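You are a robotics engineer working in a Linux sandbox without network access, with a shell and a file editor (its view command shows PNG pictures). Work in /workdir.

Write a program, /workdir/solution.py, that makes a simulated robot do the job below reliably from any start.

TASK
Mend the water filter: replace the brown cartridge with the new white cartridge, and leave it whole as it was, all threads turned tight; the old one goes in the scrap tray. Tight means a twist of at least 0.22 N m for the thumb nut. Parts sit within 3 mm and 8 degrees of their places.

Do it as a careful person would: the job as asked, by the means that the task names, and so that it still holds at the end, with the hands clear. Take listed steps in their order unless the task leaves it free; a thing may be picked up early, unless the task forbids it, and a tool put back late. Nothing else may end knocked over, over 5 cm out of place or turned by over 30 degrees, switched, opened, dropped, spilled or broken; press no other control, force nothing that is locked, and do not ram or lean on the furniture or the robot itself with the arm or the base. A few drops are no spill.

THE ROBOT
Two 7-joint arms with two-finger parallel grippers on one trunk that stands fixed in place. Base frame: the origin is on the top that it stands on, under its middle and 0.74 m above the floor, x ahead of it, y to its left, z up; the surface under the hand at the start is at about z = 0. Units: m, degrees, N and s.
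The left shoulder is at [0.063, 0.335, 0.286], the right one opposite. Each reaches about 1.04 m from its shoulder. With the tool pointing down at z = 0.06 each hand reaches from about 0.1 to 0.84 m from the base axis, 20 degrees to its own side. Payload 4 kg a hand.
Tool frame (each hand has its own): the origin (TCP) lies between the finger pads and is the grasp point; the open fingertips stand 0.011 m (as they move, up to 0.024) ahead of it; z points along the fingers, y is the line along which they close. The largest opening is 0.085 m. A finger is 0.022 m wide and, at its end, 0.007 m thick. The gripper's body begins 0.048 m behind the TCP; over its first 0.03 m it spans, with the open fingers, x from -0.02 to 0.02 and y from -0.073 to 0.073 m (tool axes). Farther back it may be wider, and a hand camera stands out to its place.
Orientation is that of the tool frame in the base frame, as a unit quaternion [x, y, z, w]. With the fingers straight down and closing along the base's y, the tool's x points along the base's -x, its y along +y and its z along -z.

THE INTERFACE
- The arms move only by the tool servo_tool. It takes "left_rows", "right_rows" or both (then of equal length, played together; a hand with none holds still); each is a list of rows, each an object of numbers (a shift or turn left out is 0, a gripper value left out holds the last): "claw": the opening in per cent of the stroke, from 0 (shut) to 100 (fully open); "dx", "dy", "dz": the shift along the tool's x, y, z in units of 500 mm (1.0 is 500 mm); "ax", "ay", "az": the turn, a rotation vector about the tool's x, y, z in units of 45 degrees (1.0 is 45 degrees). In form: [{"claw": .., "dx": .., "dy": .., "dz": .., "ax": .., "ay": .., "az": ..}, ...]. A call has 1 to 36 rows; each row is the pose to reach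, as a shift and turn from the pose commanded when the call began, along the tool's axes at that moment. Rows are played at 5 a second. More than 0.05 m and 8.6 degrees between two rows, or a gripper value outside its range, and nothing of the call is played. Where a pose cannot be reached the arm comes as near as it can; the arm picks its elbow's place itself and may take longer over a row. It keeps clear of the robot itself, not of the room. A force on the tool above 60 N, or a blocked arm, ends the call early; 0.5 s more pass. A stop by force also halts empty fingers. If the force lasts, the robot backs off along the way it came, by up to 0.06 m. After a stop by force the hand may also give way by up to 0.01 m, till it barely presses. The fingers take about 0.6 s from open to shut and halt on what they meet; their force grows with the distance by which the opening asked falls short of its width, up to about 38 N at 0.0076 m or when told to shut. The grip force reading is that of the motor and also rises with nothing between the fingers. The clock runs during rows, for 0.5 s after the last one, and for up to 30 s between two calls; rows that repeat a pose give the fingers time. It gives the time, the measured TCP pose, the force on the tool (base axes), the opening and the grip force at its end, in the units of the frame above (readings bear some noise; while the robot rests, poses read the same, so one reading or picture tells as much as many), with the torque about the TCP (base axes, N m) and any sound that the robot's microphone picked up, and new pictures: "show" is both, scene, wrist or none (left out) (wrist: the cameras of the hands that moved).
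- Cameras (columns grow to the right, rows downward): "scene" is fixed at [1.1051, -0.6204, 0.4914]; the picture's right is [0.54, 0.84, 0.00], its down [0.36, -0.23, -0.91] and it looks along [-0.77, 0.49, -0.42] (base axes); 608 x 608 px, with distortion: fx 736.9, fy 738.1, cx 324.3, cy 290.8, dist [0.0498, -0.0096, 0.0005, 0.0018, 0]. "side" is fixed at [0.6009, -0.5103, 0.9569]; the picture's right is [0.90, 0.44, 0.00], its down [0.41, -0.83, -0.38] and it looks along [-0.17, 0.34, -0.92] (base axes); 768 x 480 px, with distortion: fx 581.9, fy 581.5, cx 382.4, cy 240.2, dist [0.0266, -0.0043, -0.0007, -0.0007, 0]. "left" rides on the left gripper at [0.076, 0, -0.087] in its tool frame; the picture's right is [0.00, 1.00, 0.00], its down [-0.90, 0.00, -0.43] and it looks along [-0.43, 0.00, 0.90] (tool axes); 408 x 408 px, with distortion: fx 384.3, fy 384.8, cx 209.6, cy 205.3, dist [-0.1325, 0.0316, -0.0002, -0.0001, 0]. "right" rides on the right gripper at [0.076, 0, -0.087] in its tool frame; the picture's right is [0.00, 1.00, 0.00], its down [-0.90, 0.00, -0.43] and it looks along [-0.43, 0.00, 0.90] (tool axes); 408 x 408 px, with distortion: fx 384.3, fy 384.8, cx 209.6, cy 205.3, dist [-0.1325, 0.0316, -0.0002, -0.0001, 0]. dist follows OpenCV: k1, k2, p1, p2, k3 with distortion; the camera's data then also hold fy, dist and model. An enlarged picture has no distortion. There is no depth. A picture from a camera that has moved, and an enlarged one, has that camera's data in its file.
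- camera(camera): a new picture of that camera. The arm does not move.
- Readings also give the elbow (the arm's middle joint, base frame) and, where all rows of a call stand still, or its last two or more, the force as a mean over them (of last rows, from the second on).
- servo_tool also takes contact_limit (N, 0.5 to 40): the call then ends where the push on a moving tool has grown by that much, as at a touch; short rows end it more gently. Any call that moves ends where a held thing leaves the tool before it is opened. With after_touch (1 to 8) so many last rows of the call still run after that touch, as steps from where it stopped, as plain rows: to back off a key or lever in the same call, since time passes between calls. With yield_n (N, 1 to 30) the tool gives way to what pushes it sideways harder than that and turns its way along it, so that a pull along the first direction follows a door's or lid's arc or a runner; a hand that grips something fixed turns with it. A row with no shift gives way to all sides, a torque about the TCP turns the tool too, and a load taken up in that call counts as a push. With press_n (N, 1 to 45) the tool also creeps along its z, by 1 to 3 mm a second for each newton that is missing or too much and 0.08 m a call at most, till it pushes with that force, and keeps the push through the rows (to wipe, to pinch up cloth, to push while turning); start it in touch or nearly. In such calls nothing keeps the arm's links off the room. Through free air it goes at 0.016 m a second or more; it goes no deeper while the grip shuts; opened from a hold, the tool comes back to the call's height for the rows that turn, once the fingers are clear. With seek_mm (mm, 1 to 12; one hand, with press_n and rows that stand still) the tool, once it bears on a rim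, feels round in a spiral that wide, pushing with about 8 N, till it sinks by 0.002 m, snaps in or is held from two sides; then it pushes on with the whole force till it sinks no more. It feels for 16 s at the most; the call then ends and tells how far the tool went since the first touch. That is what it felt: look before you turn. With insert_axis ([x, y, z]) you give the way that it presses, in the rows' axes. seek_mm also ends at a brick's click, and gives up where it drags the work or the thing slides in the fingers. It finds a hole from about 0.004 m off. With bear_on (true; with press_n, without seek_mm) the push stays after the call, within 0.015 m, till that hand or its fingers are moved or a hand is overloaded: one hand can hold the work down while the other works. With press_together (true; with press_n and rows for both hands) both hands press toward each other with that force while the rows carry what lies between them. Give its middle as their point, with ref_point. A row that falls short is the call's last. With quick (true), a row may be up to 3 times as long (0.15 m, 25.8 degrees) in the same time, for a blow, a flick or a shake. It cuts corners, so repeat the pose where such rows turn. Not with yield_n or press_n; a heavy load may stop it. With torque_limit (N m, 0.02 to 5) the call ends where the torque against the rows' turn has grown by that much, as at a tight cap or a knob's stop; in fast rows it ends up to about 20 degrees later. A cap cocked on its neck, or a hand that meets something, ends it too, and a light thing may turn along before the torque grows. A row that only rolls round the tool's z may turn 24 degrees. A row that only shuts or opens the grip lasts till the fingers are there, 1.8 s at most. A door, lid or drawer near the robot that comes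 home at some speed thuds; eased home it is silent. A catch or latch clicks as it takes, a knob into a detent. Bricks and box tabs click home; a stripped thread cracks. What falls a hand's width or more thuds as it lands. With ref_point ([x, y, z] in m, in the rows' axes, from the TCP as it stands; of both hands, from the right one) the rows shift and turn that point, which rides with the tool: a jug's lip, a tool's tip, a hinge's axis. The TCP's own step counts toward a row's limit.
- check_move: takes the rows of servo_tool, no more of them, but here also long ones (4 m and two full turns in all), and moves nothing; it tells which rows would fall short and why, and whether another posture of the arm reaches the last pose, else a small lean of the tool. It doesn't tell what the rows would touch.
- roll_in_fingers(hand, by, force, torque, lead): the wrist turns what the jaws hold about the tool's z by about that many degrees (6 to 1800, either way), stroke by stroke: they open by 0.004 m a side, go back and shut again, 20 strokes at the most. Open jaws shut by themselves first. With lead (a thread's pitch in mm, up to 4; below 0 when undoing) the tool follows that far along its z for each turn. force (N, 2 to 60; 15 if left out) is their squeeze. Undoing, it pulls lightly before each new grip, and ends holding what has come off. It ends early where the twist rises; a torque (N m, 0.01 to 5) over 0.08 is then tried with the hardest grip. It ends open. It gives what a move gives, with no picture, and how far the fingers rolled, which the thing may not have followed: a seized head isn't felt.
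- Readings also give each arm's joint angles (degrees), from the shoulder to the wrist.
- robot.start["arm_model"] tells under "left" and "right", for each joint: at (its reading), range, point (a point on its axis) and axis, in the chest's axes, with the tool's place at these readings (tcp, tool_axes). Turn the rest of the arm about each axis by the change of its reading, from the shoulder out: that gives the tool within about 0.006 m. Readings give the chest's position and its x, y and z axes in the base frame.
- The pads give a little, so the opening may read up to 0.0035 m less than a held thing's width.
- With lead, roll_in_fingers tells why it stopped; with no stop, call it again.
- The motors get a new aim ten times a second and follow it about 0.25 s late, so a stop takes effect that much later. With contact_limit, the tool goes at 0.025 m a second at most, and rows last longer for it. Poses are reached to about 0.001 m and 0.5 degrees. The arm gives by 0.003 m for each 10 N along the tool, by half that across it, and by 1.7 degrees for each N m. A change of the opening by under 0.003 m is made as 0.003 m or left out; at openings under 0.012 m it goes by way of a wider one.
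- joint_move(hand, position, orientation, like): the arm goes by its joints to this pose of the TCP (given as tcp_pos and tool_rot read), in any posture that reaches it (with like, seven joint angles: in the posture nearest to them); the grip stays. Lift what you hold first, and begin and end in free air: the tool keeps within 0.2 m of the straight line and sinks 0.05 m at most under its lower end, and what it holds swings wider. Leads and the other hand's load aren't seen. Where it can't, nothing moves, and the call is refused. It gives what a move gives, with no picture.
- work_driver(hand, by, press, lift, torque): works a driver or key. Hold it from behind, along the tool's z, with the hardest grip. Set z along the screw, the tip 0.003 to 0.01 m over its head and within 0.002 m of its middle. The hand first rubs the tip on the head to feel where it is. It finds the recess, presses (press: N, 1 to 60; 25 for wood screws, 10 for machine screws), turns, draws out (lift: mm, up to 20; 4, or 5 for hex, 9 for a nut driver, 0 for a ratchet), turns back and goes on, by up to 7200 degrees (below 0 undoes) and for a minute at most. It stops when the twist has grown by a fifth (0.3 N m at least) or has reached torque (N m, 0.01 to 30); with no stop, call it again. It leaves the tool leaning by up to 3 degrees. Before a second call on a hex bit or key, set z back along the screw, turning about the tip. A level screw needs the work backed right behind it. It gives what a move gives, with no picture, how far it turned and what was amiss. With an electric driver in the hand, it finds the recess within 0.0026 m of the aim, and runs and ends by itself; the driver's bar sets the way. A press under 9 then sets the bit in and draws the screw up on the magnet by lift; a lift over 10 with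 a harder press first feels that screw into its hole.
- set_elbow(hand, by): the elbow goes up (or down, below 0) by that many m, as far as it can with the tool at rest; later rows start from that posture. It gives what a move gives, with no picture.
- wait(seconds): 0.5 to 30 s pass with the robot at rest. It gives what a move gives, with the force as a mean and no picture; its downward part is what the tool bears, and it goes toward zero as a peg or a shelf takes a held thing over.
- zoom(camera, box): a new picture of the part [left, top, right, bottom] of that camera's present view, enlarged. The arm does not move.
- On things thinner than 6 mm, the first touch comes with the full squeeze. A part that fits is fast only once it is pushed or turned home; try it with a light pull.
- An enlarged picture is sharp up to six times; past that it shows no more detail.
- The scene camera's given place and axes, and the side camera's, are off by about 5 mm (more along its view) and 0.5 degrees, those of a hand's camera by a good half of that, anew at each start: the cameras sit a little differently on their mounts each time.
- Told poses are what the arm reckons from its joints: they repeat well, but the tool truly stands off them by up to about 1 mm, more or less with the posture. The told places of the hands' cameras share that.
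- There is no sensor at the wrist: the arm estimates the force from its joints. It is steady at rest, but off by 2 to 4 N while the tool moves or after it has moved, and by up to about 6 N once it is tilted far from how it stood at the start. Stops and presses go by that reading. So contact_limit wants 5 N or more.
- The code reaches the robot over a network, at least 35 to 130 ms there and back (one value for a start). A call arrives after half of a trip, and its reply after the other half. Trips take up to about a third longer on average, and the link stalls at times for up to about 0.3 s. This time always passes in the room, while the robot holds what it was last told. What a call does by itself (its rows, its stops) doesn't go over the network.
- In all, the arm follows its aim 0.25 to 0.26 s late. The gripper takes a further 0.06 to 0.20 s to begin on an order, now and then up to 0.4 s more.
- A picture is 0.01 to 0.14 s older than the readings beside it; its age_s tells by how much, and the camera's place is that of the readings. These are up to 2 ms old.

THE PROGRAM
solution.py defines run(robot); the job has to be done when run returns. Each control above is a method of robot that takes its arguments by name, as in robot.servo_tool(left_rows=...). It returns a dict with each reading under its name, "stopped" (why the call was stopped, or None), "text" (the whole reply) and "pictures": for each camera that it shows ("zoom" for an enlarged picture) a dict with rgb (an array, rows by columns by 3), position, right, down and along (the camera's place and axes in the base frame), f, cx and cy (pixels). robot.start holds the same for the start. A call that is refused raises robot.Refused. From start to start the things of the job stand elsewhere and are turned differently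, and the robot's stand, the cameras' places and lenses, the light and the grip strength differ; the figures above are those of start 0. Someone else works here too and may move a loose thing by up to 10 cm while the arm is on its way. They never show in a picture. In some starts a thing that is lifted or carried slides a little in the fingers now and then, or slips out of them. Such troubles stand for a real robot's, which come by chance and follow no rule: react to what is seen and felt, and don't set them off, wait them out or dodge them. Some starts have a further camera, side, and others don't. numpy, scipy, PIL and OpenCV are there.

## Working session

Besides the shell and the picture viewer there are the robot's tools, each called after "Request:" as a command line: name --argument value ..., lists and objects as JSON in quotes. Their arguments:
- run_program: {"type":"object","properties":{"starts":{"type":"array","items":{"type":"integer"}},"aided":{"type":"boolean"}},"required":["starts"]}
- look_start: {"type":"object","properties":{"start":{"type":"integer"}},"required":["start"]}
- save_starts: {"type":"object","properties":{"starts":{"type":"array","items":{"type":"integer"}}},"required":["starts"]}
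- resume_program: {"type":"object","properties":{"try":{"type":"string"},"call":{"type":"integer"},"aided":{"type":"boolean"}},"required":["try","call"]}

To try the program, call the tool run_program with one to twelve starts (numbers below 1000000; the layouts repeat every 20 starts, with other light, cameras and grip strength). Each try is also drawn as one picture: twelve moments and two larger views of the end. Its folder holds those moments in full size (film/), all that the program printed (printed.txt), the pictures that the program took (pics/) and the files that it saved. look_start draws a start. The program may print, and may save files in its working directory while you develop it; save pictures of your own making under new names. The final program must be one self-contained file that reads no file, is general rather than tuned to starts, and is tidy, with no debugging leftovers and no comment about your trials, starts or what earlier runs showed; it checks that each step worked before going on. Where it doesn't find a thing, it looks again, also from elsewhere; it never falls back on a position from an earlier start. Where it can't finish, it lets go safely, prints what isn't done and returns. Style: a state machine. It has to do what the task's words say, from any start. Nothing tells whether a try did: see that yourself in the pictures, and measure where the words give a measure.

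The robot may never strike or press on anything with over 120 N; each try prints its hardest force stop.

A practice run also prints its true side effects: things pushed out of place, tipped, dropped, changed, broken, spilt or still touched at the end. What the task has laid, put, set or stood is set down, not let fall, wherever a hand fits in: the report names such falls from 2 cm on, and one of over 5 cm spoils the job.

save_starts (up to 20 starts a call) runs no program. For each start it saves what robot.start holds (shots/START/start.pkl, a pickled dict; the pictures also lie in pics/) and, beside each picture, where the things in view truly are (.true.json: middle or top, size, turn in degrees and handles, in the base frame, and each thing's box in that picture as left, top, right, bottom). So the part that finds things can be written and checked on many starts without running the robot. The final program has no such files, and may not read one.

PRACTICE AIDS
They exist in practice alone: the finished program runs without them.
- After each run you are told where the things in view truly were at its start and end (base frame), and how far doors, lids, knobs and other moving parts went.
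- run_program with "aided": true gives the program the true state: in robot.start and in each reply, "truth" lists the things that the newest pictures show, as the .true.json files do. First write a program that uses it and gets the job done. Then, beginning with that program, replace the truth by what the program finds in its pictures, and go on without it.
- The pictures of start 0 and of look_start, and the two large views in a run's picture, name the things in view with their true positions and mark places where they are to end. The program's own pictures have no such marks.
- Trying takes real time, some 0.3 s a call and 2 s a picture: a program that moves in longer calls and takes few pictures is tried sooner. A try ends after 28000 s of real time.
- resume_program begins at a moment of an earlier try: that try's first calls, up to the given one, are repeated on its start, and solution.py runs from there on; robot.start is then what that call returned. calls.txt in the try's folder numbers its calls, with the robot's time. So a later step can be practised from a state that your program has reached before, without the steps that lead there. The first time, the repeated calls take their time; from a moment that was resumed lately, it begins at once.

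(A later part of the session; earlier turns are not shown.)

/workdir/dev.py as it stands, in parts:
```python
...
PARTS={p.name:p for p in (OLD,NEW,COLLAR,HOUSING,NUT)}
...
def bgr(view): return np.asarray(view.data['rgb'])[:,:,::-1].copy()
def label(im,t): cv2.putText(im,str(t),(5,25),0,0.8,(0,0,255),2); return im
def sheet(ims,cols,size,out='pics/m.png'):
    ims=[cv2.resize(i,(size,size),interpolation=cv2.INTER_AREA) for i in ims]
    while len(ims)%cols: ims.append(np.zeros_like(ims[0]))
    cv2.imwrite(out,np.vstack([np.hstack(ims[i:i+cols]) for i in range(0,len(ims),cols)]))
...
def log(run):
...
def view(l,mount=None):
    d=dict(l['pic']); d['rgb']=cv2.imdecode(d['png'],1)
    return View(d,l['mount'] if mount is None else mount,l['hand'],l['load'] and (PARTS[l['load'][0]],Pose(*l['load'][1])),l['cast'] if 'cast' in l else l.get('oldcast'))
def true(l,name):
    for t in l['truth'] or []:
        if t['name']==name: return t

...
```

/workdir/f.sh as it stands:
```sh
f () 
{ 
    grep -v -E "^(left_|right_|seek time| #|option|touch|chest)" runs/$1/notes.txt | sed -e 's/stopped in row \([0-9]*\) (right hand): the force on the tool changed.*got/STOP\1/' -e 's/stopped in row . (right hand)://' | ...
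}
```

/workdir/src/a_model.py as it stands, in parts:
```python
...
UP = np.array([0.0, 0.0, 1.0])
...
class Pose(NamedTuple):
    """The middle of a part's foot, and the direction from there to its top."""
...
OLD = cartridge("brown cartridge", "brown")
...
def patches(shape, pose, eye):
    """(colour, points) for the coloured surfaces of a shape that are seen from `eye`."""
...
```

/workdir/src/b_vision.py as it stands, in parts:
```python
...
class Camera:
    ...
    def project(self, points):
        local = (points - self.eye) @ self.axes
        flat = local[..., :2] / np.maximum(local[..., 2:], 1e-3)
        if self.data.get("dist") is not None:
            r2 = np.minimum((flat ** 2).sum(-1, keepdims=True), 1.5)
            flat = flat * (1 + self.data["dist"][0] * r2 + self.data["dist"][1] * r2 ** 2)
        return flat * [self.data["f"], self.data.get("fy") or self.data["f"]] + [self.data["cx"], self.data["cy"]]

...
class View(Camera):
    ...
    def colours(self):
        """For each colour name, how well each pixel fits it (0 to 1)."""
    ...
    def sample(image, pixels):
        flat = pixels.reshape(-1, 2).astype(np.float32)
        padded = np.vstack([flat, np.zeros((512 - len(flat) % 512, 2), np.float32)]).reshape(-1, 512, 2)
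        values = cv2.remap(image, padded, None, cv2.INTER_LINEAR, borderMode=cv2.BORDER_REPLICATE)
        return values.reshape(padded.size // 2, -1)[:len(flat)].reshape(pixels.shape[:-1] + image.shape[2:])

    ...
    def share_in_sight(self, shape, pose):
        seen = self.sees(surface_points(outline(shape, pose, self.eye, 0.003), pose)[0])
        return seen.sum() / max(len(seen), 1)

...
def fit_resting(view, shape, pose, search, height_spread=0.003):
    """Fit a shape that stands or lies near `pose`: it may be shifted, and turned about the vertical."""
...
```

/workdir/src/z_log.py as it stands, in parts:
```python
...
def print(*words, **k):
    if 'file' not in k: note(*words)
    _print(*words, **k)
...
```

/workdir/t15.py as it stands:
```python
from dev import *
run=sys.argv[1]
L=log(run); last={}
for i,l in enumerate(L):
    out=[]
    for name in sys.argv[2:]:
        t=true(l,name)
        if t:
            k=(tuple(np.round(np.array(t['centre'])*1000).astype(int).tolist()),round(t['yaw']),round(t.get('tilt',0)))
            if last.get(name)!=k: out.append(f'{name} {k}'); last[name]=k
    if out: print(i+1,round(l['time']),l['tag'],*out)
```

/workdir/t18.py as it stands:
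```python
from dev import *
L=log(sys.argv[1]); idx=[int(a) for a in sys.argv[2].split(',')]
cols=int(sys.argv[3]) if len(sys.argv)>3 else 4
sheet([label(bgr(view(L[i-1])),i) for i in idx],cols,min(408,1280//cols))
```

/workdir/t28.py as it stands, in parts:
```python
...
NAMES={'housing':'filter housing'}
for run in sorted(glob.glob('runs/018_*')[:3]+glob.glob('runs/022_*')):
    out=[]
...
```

View /workdir/pics/m.png

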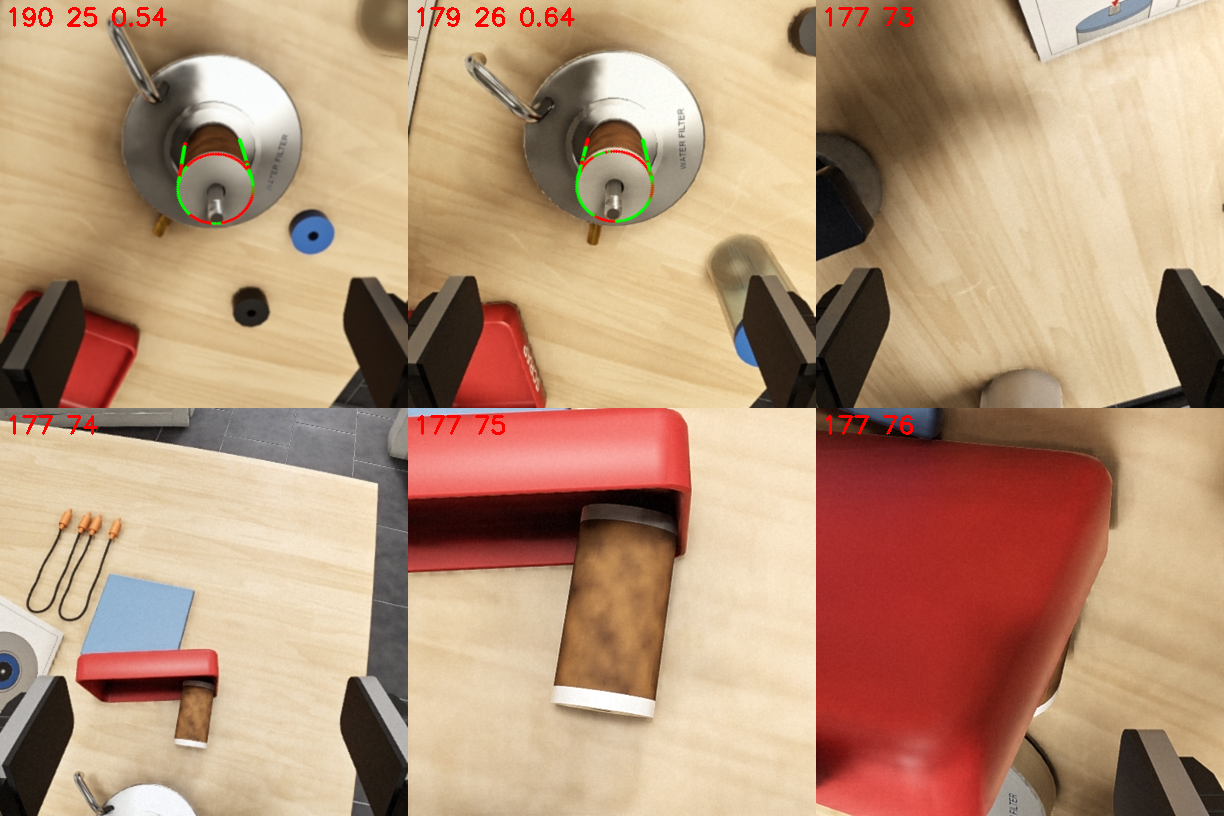

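```bash
cd /workdir && . ./f.sh; f 025_start177 | sed -n '79,112p' | grep -v -E "^(unw|screw|weight)"; python3 t15.py 025_start177 "sealing collar" | sed -n '5,14p'; python3 t18.py 025_start177 43,44,45,46,48,50 3
```

```text
DROP sealing collar [ 0.421 -0.171  0.167] #42
Setback in FIT: dropped on purpose #42
[447] RECOVER call 278 #42
[448] FIND call 279 #42
on rod sealing collar [-0.4 -1.1 -0.1] 0.95 1.00 1.00 #43
[450] FETCH call 281 #43
loose housing [241.6 -53.4  29.6] [-0.25  0.97  0.  ] 0.95 1.00 1.00 #44
hold housing [-47.6   1.4   7.1] slant 89.8 was [-47.8  -0.    7.6] 89.8 0.99 #45
[473] PARK call 295 #45
hold housing [-47.7   1.    6.8] slant 89.8 was [-47.6   1.4   7.1] 89.8 0.98 #47
[489] FETCH call 305 #47
loose housing [ 354.5 -310.3   45.8] [0.96 0.02 0.28] 0.46 0.24 1.00 #48
loose housing [ 335.5 -315.4   29.2] [1.   0.08 0.  ] 0.88 1.00 1.00 #50
hold housing [-69.7   1.   47.1] slant 60.1 was [-68.5  -0.   47.3] 59.9 0.97 #51
[515] PARK call 324 #51
hold housing [-69.6   0.8  47. ] slant 60.2 was [-69.7   1.   47.1] 60.1 0.92 #53
[531] FETCH call 334 #53
loose housing [ 654.  -226.6   47.5] [0. 0. 1.] 0.83 1.00 1.00 #54
hold housing [-0.  -0.4 84.8] slant 0.3 was [-0.4 -0.  85.6] 0.3 0.97 #55
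[550] FIT call 348 #55
filter 2 [ 420.8 -171.5   -0.3] 0.79 1.00 #56
tip [0.2 0.5 0. ] 0.98 #57
hold housing [-0.  -0.3 84.8] slant 0.3 was [-0.  -0.4 84.8] 0.3 0.97 #58
hold housing [-1.  -0.8 85.1] slant 0.8 was [-0.  -0.3 84.8] 0.3 0.94 #59
seat housing [-1.4 -0.3  0.3] [0.8 0.  1.6] #59
on rod housing [-0.5  0.1  0.3] 0.97 1.00 1.00 #60
[580] FETCH call 370 #60
loose thumb nut [ 555.6 -253.2    9.2] [0. 0. 1.] 0.97 1.00 1.00 #61
Setback in FETCH: the fingers missed the thumb nut #61
[596] RECOVER call 382 #61
[600] FIND call 383 #61
search thumb nut [ 0.495 -0.273  0.011] 0.90 1.00 0.97 1.00 1.00 #63
[602] FETCH call 386 #63
loose thumb nut [ 494.2 -272.6    9.1] [0. 0. 1.] 0.97 1.00 1.00 #64
26 344 search/views_from/look sealing collar ((653, -239, 7), -18, 0)
39 436 hooked/fetch/check_hold sealing collar ((653, -240, 32), -18, 0)
40 442 over_filter/sight_filter/look sealing collar ((392, -186, 153), -3, 0)
43 450 found_on_rod/rise_on_rod/look sealing collar ((421, -172, 105), -2, 0)
69 635 fit/seat_on_rod/check_hold sealing collar ((421, -171, 105), -2, 0)
71 834 over_filter/sight_filter/look sealing collar ((420, -171, 105), -2, 0)
```

View /workdir/pics/m.png

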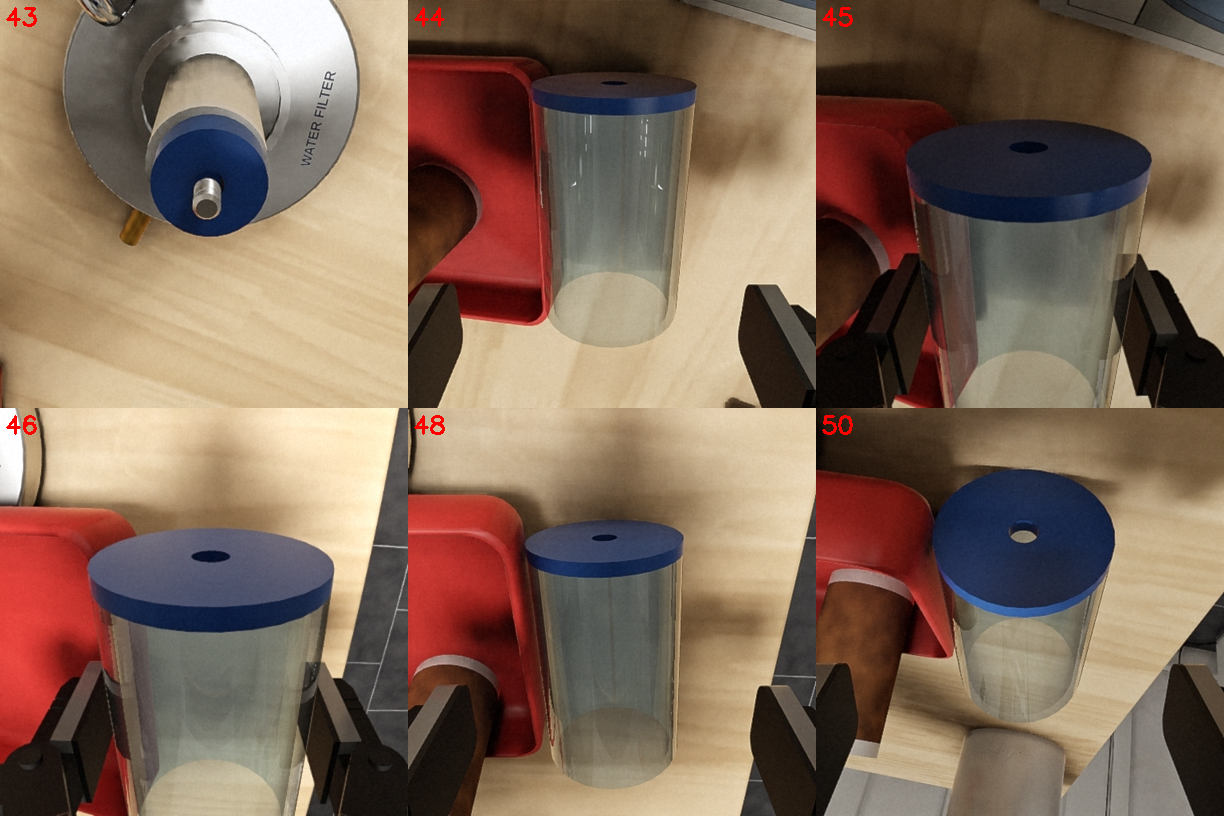

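```bash
cd /workdir && . ./f.sh; grep -E "^(option|met|loose|Setback|DROP)" runs/025_start174/notes.txt | sed -n '/loose housing/,$p' | head -24 | cut -c1-130; python3 t15.py 025_start174 "filter housing" "filter leaflet" | tail -12;  echo; grep -E "^(option|met|loose|Setback|DROP)" runs/025_start181/notes.txt | sed -n '/Setback in FIT/,$p' | head -48 | cut -c1-130
```

```text
loose housing [625.3  -8.   29.5] [-0.99  0.17  0.  ] 0.79 1.00 1.00 #69
met [-1.  -7.  33.9] [-0.9 -1.4  0.6] #69
met [-0.8 -7.6 34.3] [ 0.3 -0.1  0.1] #69
Setback in FETCH: the hand met something on its way to the housing #69
option 9.19 [ 0.624 -0.011  0.039] yaw 170 z [ 0.06  0.34 -0.94] #71
loose housing [624.2  -8.1  29.1] [-0.99  0.17  0.  ] 0.92 1.00 1.00 #72
met [-1.  -7.1 33.9] [ 1.  -2.4  1.7] #72
met [-1.2 -7.6 34.1] [ 3.9 -0.2 -0.6] #72
Setback in FETCH: the hand met something on its way to the housing #72
option 9.55 [ 0.625 -0.012  0.04 ] yaw -10 z [ 0.06  0.34 -0.94] #78
loose housing [625.2  -8.1  29.4] [-0.99  0.17  0.  ] 0.79 1.00 1.00 #79
met [-1.7 -7.2 33.9] [ 2.6 -1.3  0.3] #79
met [-1.6 -7.6 33.8] [ 1.6 -1.4  0.6] #79
Setback in FETCH: the hand met something on its way to the housing #79
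option 9.48 [ 0.624 -0.012  0.039] yaw 170 z [ 0.06  0.34 -0.94] #85
loose housing [624.3  -8.2  29.3] [-0.98  0.17  0.  ] 0.92 1.00 1.00 #86
met [-1.8 -7.1 34.1] [ 2.8 -1.8  1.1] #86
met [-0.9 -8.1 33.6] [ 3.  -1.1  1.9] #86
Setback in FETCH: the hand met something on its way to the housing #86
option 10.16 [ 0.625 -0.011  0.039] yaw -10 z [ 0.06  0.34 -0.94] #92
loose housing [625.2  -7.9  29.6] [-0.99  0.17  0.  ] 0.78 1.00 1.00 #93
met [-1.7 -8.2 34.1] [0.6 0.2 2.1] #93
met [-1.5 -7.1 33.5] [ 0.9 -0.2  0.8] #93
Setback in FETCH: the hand met something on its way to the housing #93
1 14 map_table/views_from/look filter housing ((556, -114, 70), -25, 0) filter leaflet ((530, 115, 133), 0, 0)
13 219 unscrew/lift_off/check_hold filter housing ((556, -114, 70), -24, 0)
17 261 found_on_rod/rise_on_rod/look filter housing ((553, -115, 70), -25, 0)
19 292 map_table/views_from/look filter housing ((556, -209, 349), -47, 50)
20 301 map_table/views_from/look filter housing ((624, -8, 29), 80, 90) filter leaflet ((530, 117, 133), 0, 0)

Setback in FIT: dropped on purpose #55
option 3.07 [ 0.557 -0.237  0.048] yaw -39 z [ 0.  0. -1.] #57
loose sealing collar [ 556.5 -237.    29.2] [0. 0. 1.] 1.00 1.00 1.00 #58
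met [ 5.4  6.2 44.3] [-1.3 -2.9  2.9] #58
met [-0.   0.3 41.5] [-1.3 -1.6  2.6] #58
Setback in FETCH: the hand met something on its way to the sealing collar #58
option 3.12 [ 0.557 -0.237  0.048] yaw -9 z [ 0.  0. -1.] #60
loose sealing collar [ 557.1 -236.6   29.1] [0. 0. 1.] 0.99 1.00 1.00 #61
met [ -3.3 -11.   28.4] [-4.  -4.1  2.2] #61
met [ 0.2  0.4 43.9] [-1.  -2.9  2.4] #61
Setback in FETCH: the hand met something on its way to the sealing collar #61
option 3.58 [ 0.559 -0.232  0.048] yaw -9 z [ 0.  0. -1.] #67
loose sealing collar [ 559.8 -231.7   29.1] [0. 0. 1.] 1.00 1.00 1.00 #68
met [ 1.2  5.5 45.1] [-0.8 -3.4  0.7] #68
met [ 0.6  2.8 40.3] [-0.7 -2.   3.1] #68
Setback in FETCH: the hand met something on its way to the sealing collar #68
option 3.74 [ 0.56  -0.231  0.048] yaw -39 z [ 0.  0. -1.] #74
loose sealing collar [ 559.9 -231.4   29.2] [0. 0. 1.] 1.00 1.00 1.00 #75
met [ 6.4  5.1 46.2] [-0.4 -2.7  3.6] #75
met [ 7.  4. 47.] [ 0.1 -1.9  7.1] #75
Setback in FETCH: the hand met something on its way to the sealing collar #75
option 3.96 [ 0.562 -0.229  0.048] yaw -169 z [ 0.  0. -1.] #81
loose sealing collar [ 560.9 -228.4   29.2] [0. 0. 1.] 0.96 1.00 1.00 #82
met [-0.7  7.3 45.8] [-1.9 -0.2  5.4] #82
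met [-0.9  5.1 43.7] [-0.6 -2.5  2.3] #82
Setback in FETCH: the hand met something on its way to the sealing collar #82
option 3.99 [ 0.563 -0.239  0.048] yaw 130 z [ 0.  0. -1.] #88
loose sealing collar [ 562.7 -238.7   29. ] [0. 0. 1.] 0.97 1.00 1.00 #89
met [ 7.2  1.8 41.6] [-2.3 -4.8  0.8] #89
met [ 0.2  0.3 41.2] [-1.7 -2.4  2.3] #89
Setback in FETCH: the hand met something on its way to the sealing collar #89
option 4.03 [ 0.569 -0.243  0.05 ] yaw -40 z [-0.38  0.32 -0.87] #95
loose sealing collar [ 563.2 -238.    29.1] [0. 0. 1.] 0.99 1.00 1.00 #96
met [10.4 -9.3 35.6] [-1.6 -2.   2.4] #96
met [10.8 -9.6 35.2] [-1.4 -1.3  2.9] #96
Setback in FETCH: the hand met something on its way to the sealing collar #96
option 4.03 [ 0.567 -0.244  0.05 ] yaw 120 z [-0.25  0.43 -0.87] #102
loose sealing collar [ 562.9 -237.6   29. ] [0. 0. 1.] 1.00 0.51 1.00 #103
option -0.94 [ 0.682 -0.265  0.029] yaw 6 z [ 0.49  0.05 -0.87] #104
DROP sealing collar [ 0.658 -0.267  0.125] #104
Setback in PARK: dropped on purpose #104
option 0.0 [ 0.661 -0.224  0.026] yaw 10 z [ 0.  0. -1.] #106
loose sealing collar [ 661.3 -223.5    7.3] [0. 0. 1.] 1.00 1.00 1.00 #107
option 0.0 [ 0.62  -0.108  0.086] yaw 22 z [ 0.  0. -1.] #114
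loose housing [ 621.3 -108.6   47.6] [0. 0. 1.] 0.82 1.00 1.00 #115
option 0.0 [ 0.344 -0.248  0.028] yaw 16 z [ 0.  0. -1.] #122
loose thumb nut [ 344.3 -249.2    9.3] [0. 0. 1.] 0.95 1.00 1.00 #123
```

```bash
cd /workdir && cat > t31.py <<'E'
from dev import *
ims=[]
for run,idx in (('025_start174',(68,69,72)),('025_start181',(56,58,103))):
    L=log(run)
    for i in idx: ims.append(label(bgr(view(L[i-1])),f'{run[-3:]} {i}'))
sheet(ims,3,408)
E
python3 t31.py; python3 t15.py 025_start181 "filter base" | head -20; python3 t15.py 025_start183 "filter housing"; . ./f.sh; f 025_start183 | grep -E "DROP"; f 025_start179 | grep -E "DROP"
```

```text
1 15 map_table/views_from/look filter base ((500, -208, 65), -41, 0)
59 576 search/views_from/look filter base ((500, -208, 65), -40, 0)
62 602 map_table/views_from/look filter base ((502, -206, 65), -38, 0)
69 637 map_table/views_from/look filter base ((502, -205, 65), -38, 0)
76 676 map_table/views_from/look filter base ((503, -205, 65), -37, 0)
83 724 map_table/views_from/look filter base ((509, -206, 65), -45, 0)
1 16 map_table/views_from/look filter housing ((423, -175, 70), -58, 0)
13 246 unscrew/lift_off/check_hold filter housing ((417, -177, 70), -56, 0)
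17 282 take_off/lift_off/check_hold filter housing ((418, -177, 192), -56, 0)
18 287 park/put_down/look filter housing ((467, -327, 117), -79, 0)
20 299 over_filter/sight_filter/look filter housing ((466, -326, 48), -79, 0)
64 590 hooked/fetch/check_hold filter housing ((465, -326, 72), -79, 0)
65 599 search/views_from/look filter housing ((68, -422, -711), 137, 90)
DROP white cartridge [ 0.554 -0.161  0.113] #29
DROP white cartridge [ 0.418 -0.176  0.211] #54
DROP housing [ 0.467 -0.326  0.18 ] #64
DROP thumb nut [ 0.54  -0.28   0.129] #13
DROP brown cartridge [ 0.413 -0.181  0.234] #25
DROP white cartridge [ 0.658 -0.191  0.105] #78
DROP white cartridge [ 0.413 -0.181  0.237] #81
```

View /workdir/pics/m.png

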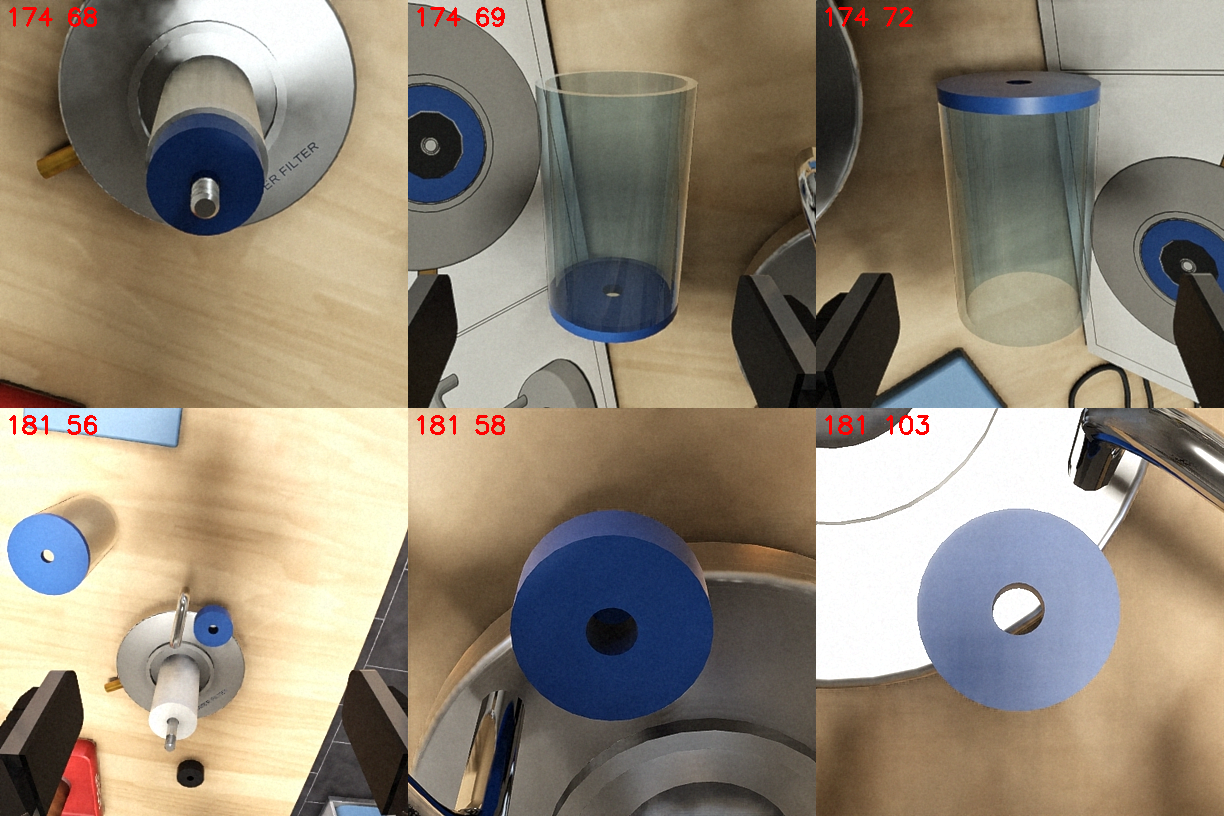

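```bash
cd /workdir && cat > t32.py <<'E'
from dev import *
import collections
G=collections.defaultdict(list); B=[]
for run in sorted(glob.glob('runs/018_*')+glob.glob('runs/022_*')+glob.glob('runs/025_*')):
    for i,l in enumerate(log(run[5:])):
        if l['load'] and 'put_down' in l['tag'] or l['load'] and 'sight_filter' in l['tag']:
            p=PARTS[l['load'][0]]; G[p.name].append((round((l['hand'][2]-2*p.radius)*1000,1),run[-3:],i+1))
        t=true(l,'brown cartridge')
        if t and not l['load'] and ('views_from' in l['tag'] or 'search' in l['tag']) and t['centre'][2]<0.07 and i>20 and t.get('tilt',0) in (0,180) and len(B)<400:
            v=view(l); P=Pose(np.array(t['centre'])-0.038*UP,UP)
            if v.share_in_sight(OLD.shape,P)<0.9: continue
            f=fit_resting(v,OLD.shape,P,0.003,0.001)
            if f.edges<0.7: continue
            for col,pts in patches(OLD.shape,f.pose,v.eye):
                if col=='brown':
                    px=v.project(pts); b,g=np.median(v.sample(v.tints,px)-v.cast,0); B.append((b,g,np.median(v.sample(v.smooth,px).mean(1)),v.sample(v.colours['red'],px).mean()))
for k,v in G.items():
    v.sort(); print(k,len(v),[x[0] for x in v[:2]],np.percentile([x[0] for x in v],[10,50,90]),v[-7:])
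B=np.array(B); print(len(B)); print(np.percentile(B,[0,5,25,50,75,95,100],axis=0))
E
python3 t32.py
```

```text
thumb nut 25 [-0.9, -0.8] [-0.8  -0.7   0.22] [(0.0, '141', 61), (0.0, '156', 51), (0.0, '166', 64), (0.1, '153', 52), (0.3, '156', 14), (0.3, '165', 95), (0.4, '190', 159)]
housing 32 [-1.3, -1.2] [-1.1 -0.5  0.1] [(0.0, '166', 18), (0.0, '166', 50), (0.1, '165', 86), (0.1, '167', 78), (0.1, '172', 18), (2.0, '177', 46), (2.0, '177', 52)]
sealing collar 29 [-1.3, -1.3] [-1.12 -0.5   0.  ] [(-0.1, '190', 141), (-0.1, '190', 145), (0.0, '148', 52), (0.0, '156', 22), (0.0, '156', 37), (0.0, '174', 64), (0.1, '177', 40)]
brown cartridge 31 [-1.5, -1.5] [-1.5 -0.9 -0.1] [(-0.4, '166', 26), (-0.4, '177', 143), (-0.4, '181', 26), (-0.1, '156', 26), (0.0, '177', 147), (0.1, '167', 48), (0.2, '165', 26)]
white cartridge 36 [-1.6, -1.5] [-1.5 -0.7  0.1] [(0.0, '190', 129), (0.0, '190', 133), (0.1, '141', 32), (0.1, '167', 52), (0.1, '167', 54), (0.1, '167', 58), (0.2, '165', 45)]
168
[[-1.28 -0.85 23.77  0.  ]
 [-1.19 -0.79 26.54  0.  ]
 [-1.12 -0.68 29.41  0.  ]
 [-1.05 -0.56 38.29  0.  ]
 [-1.02 -0.51 48.12  0.1 ]
 [-0.98 -0.47 75.55  0.21]
 [-0.57 -0.3  86.71  0.47]]
```

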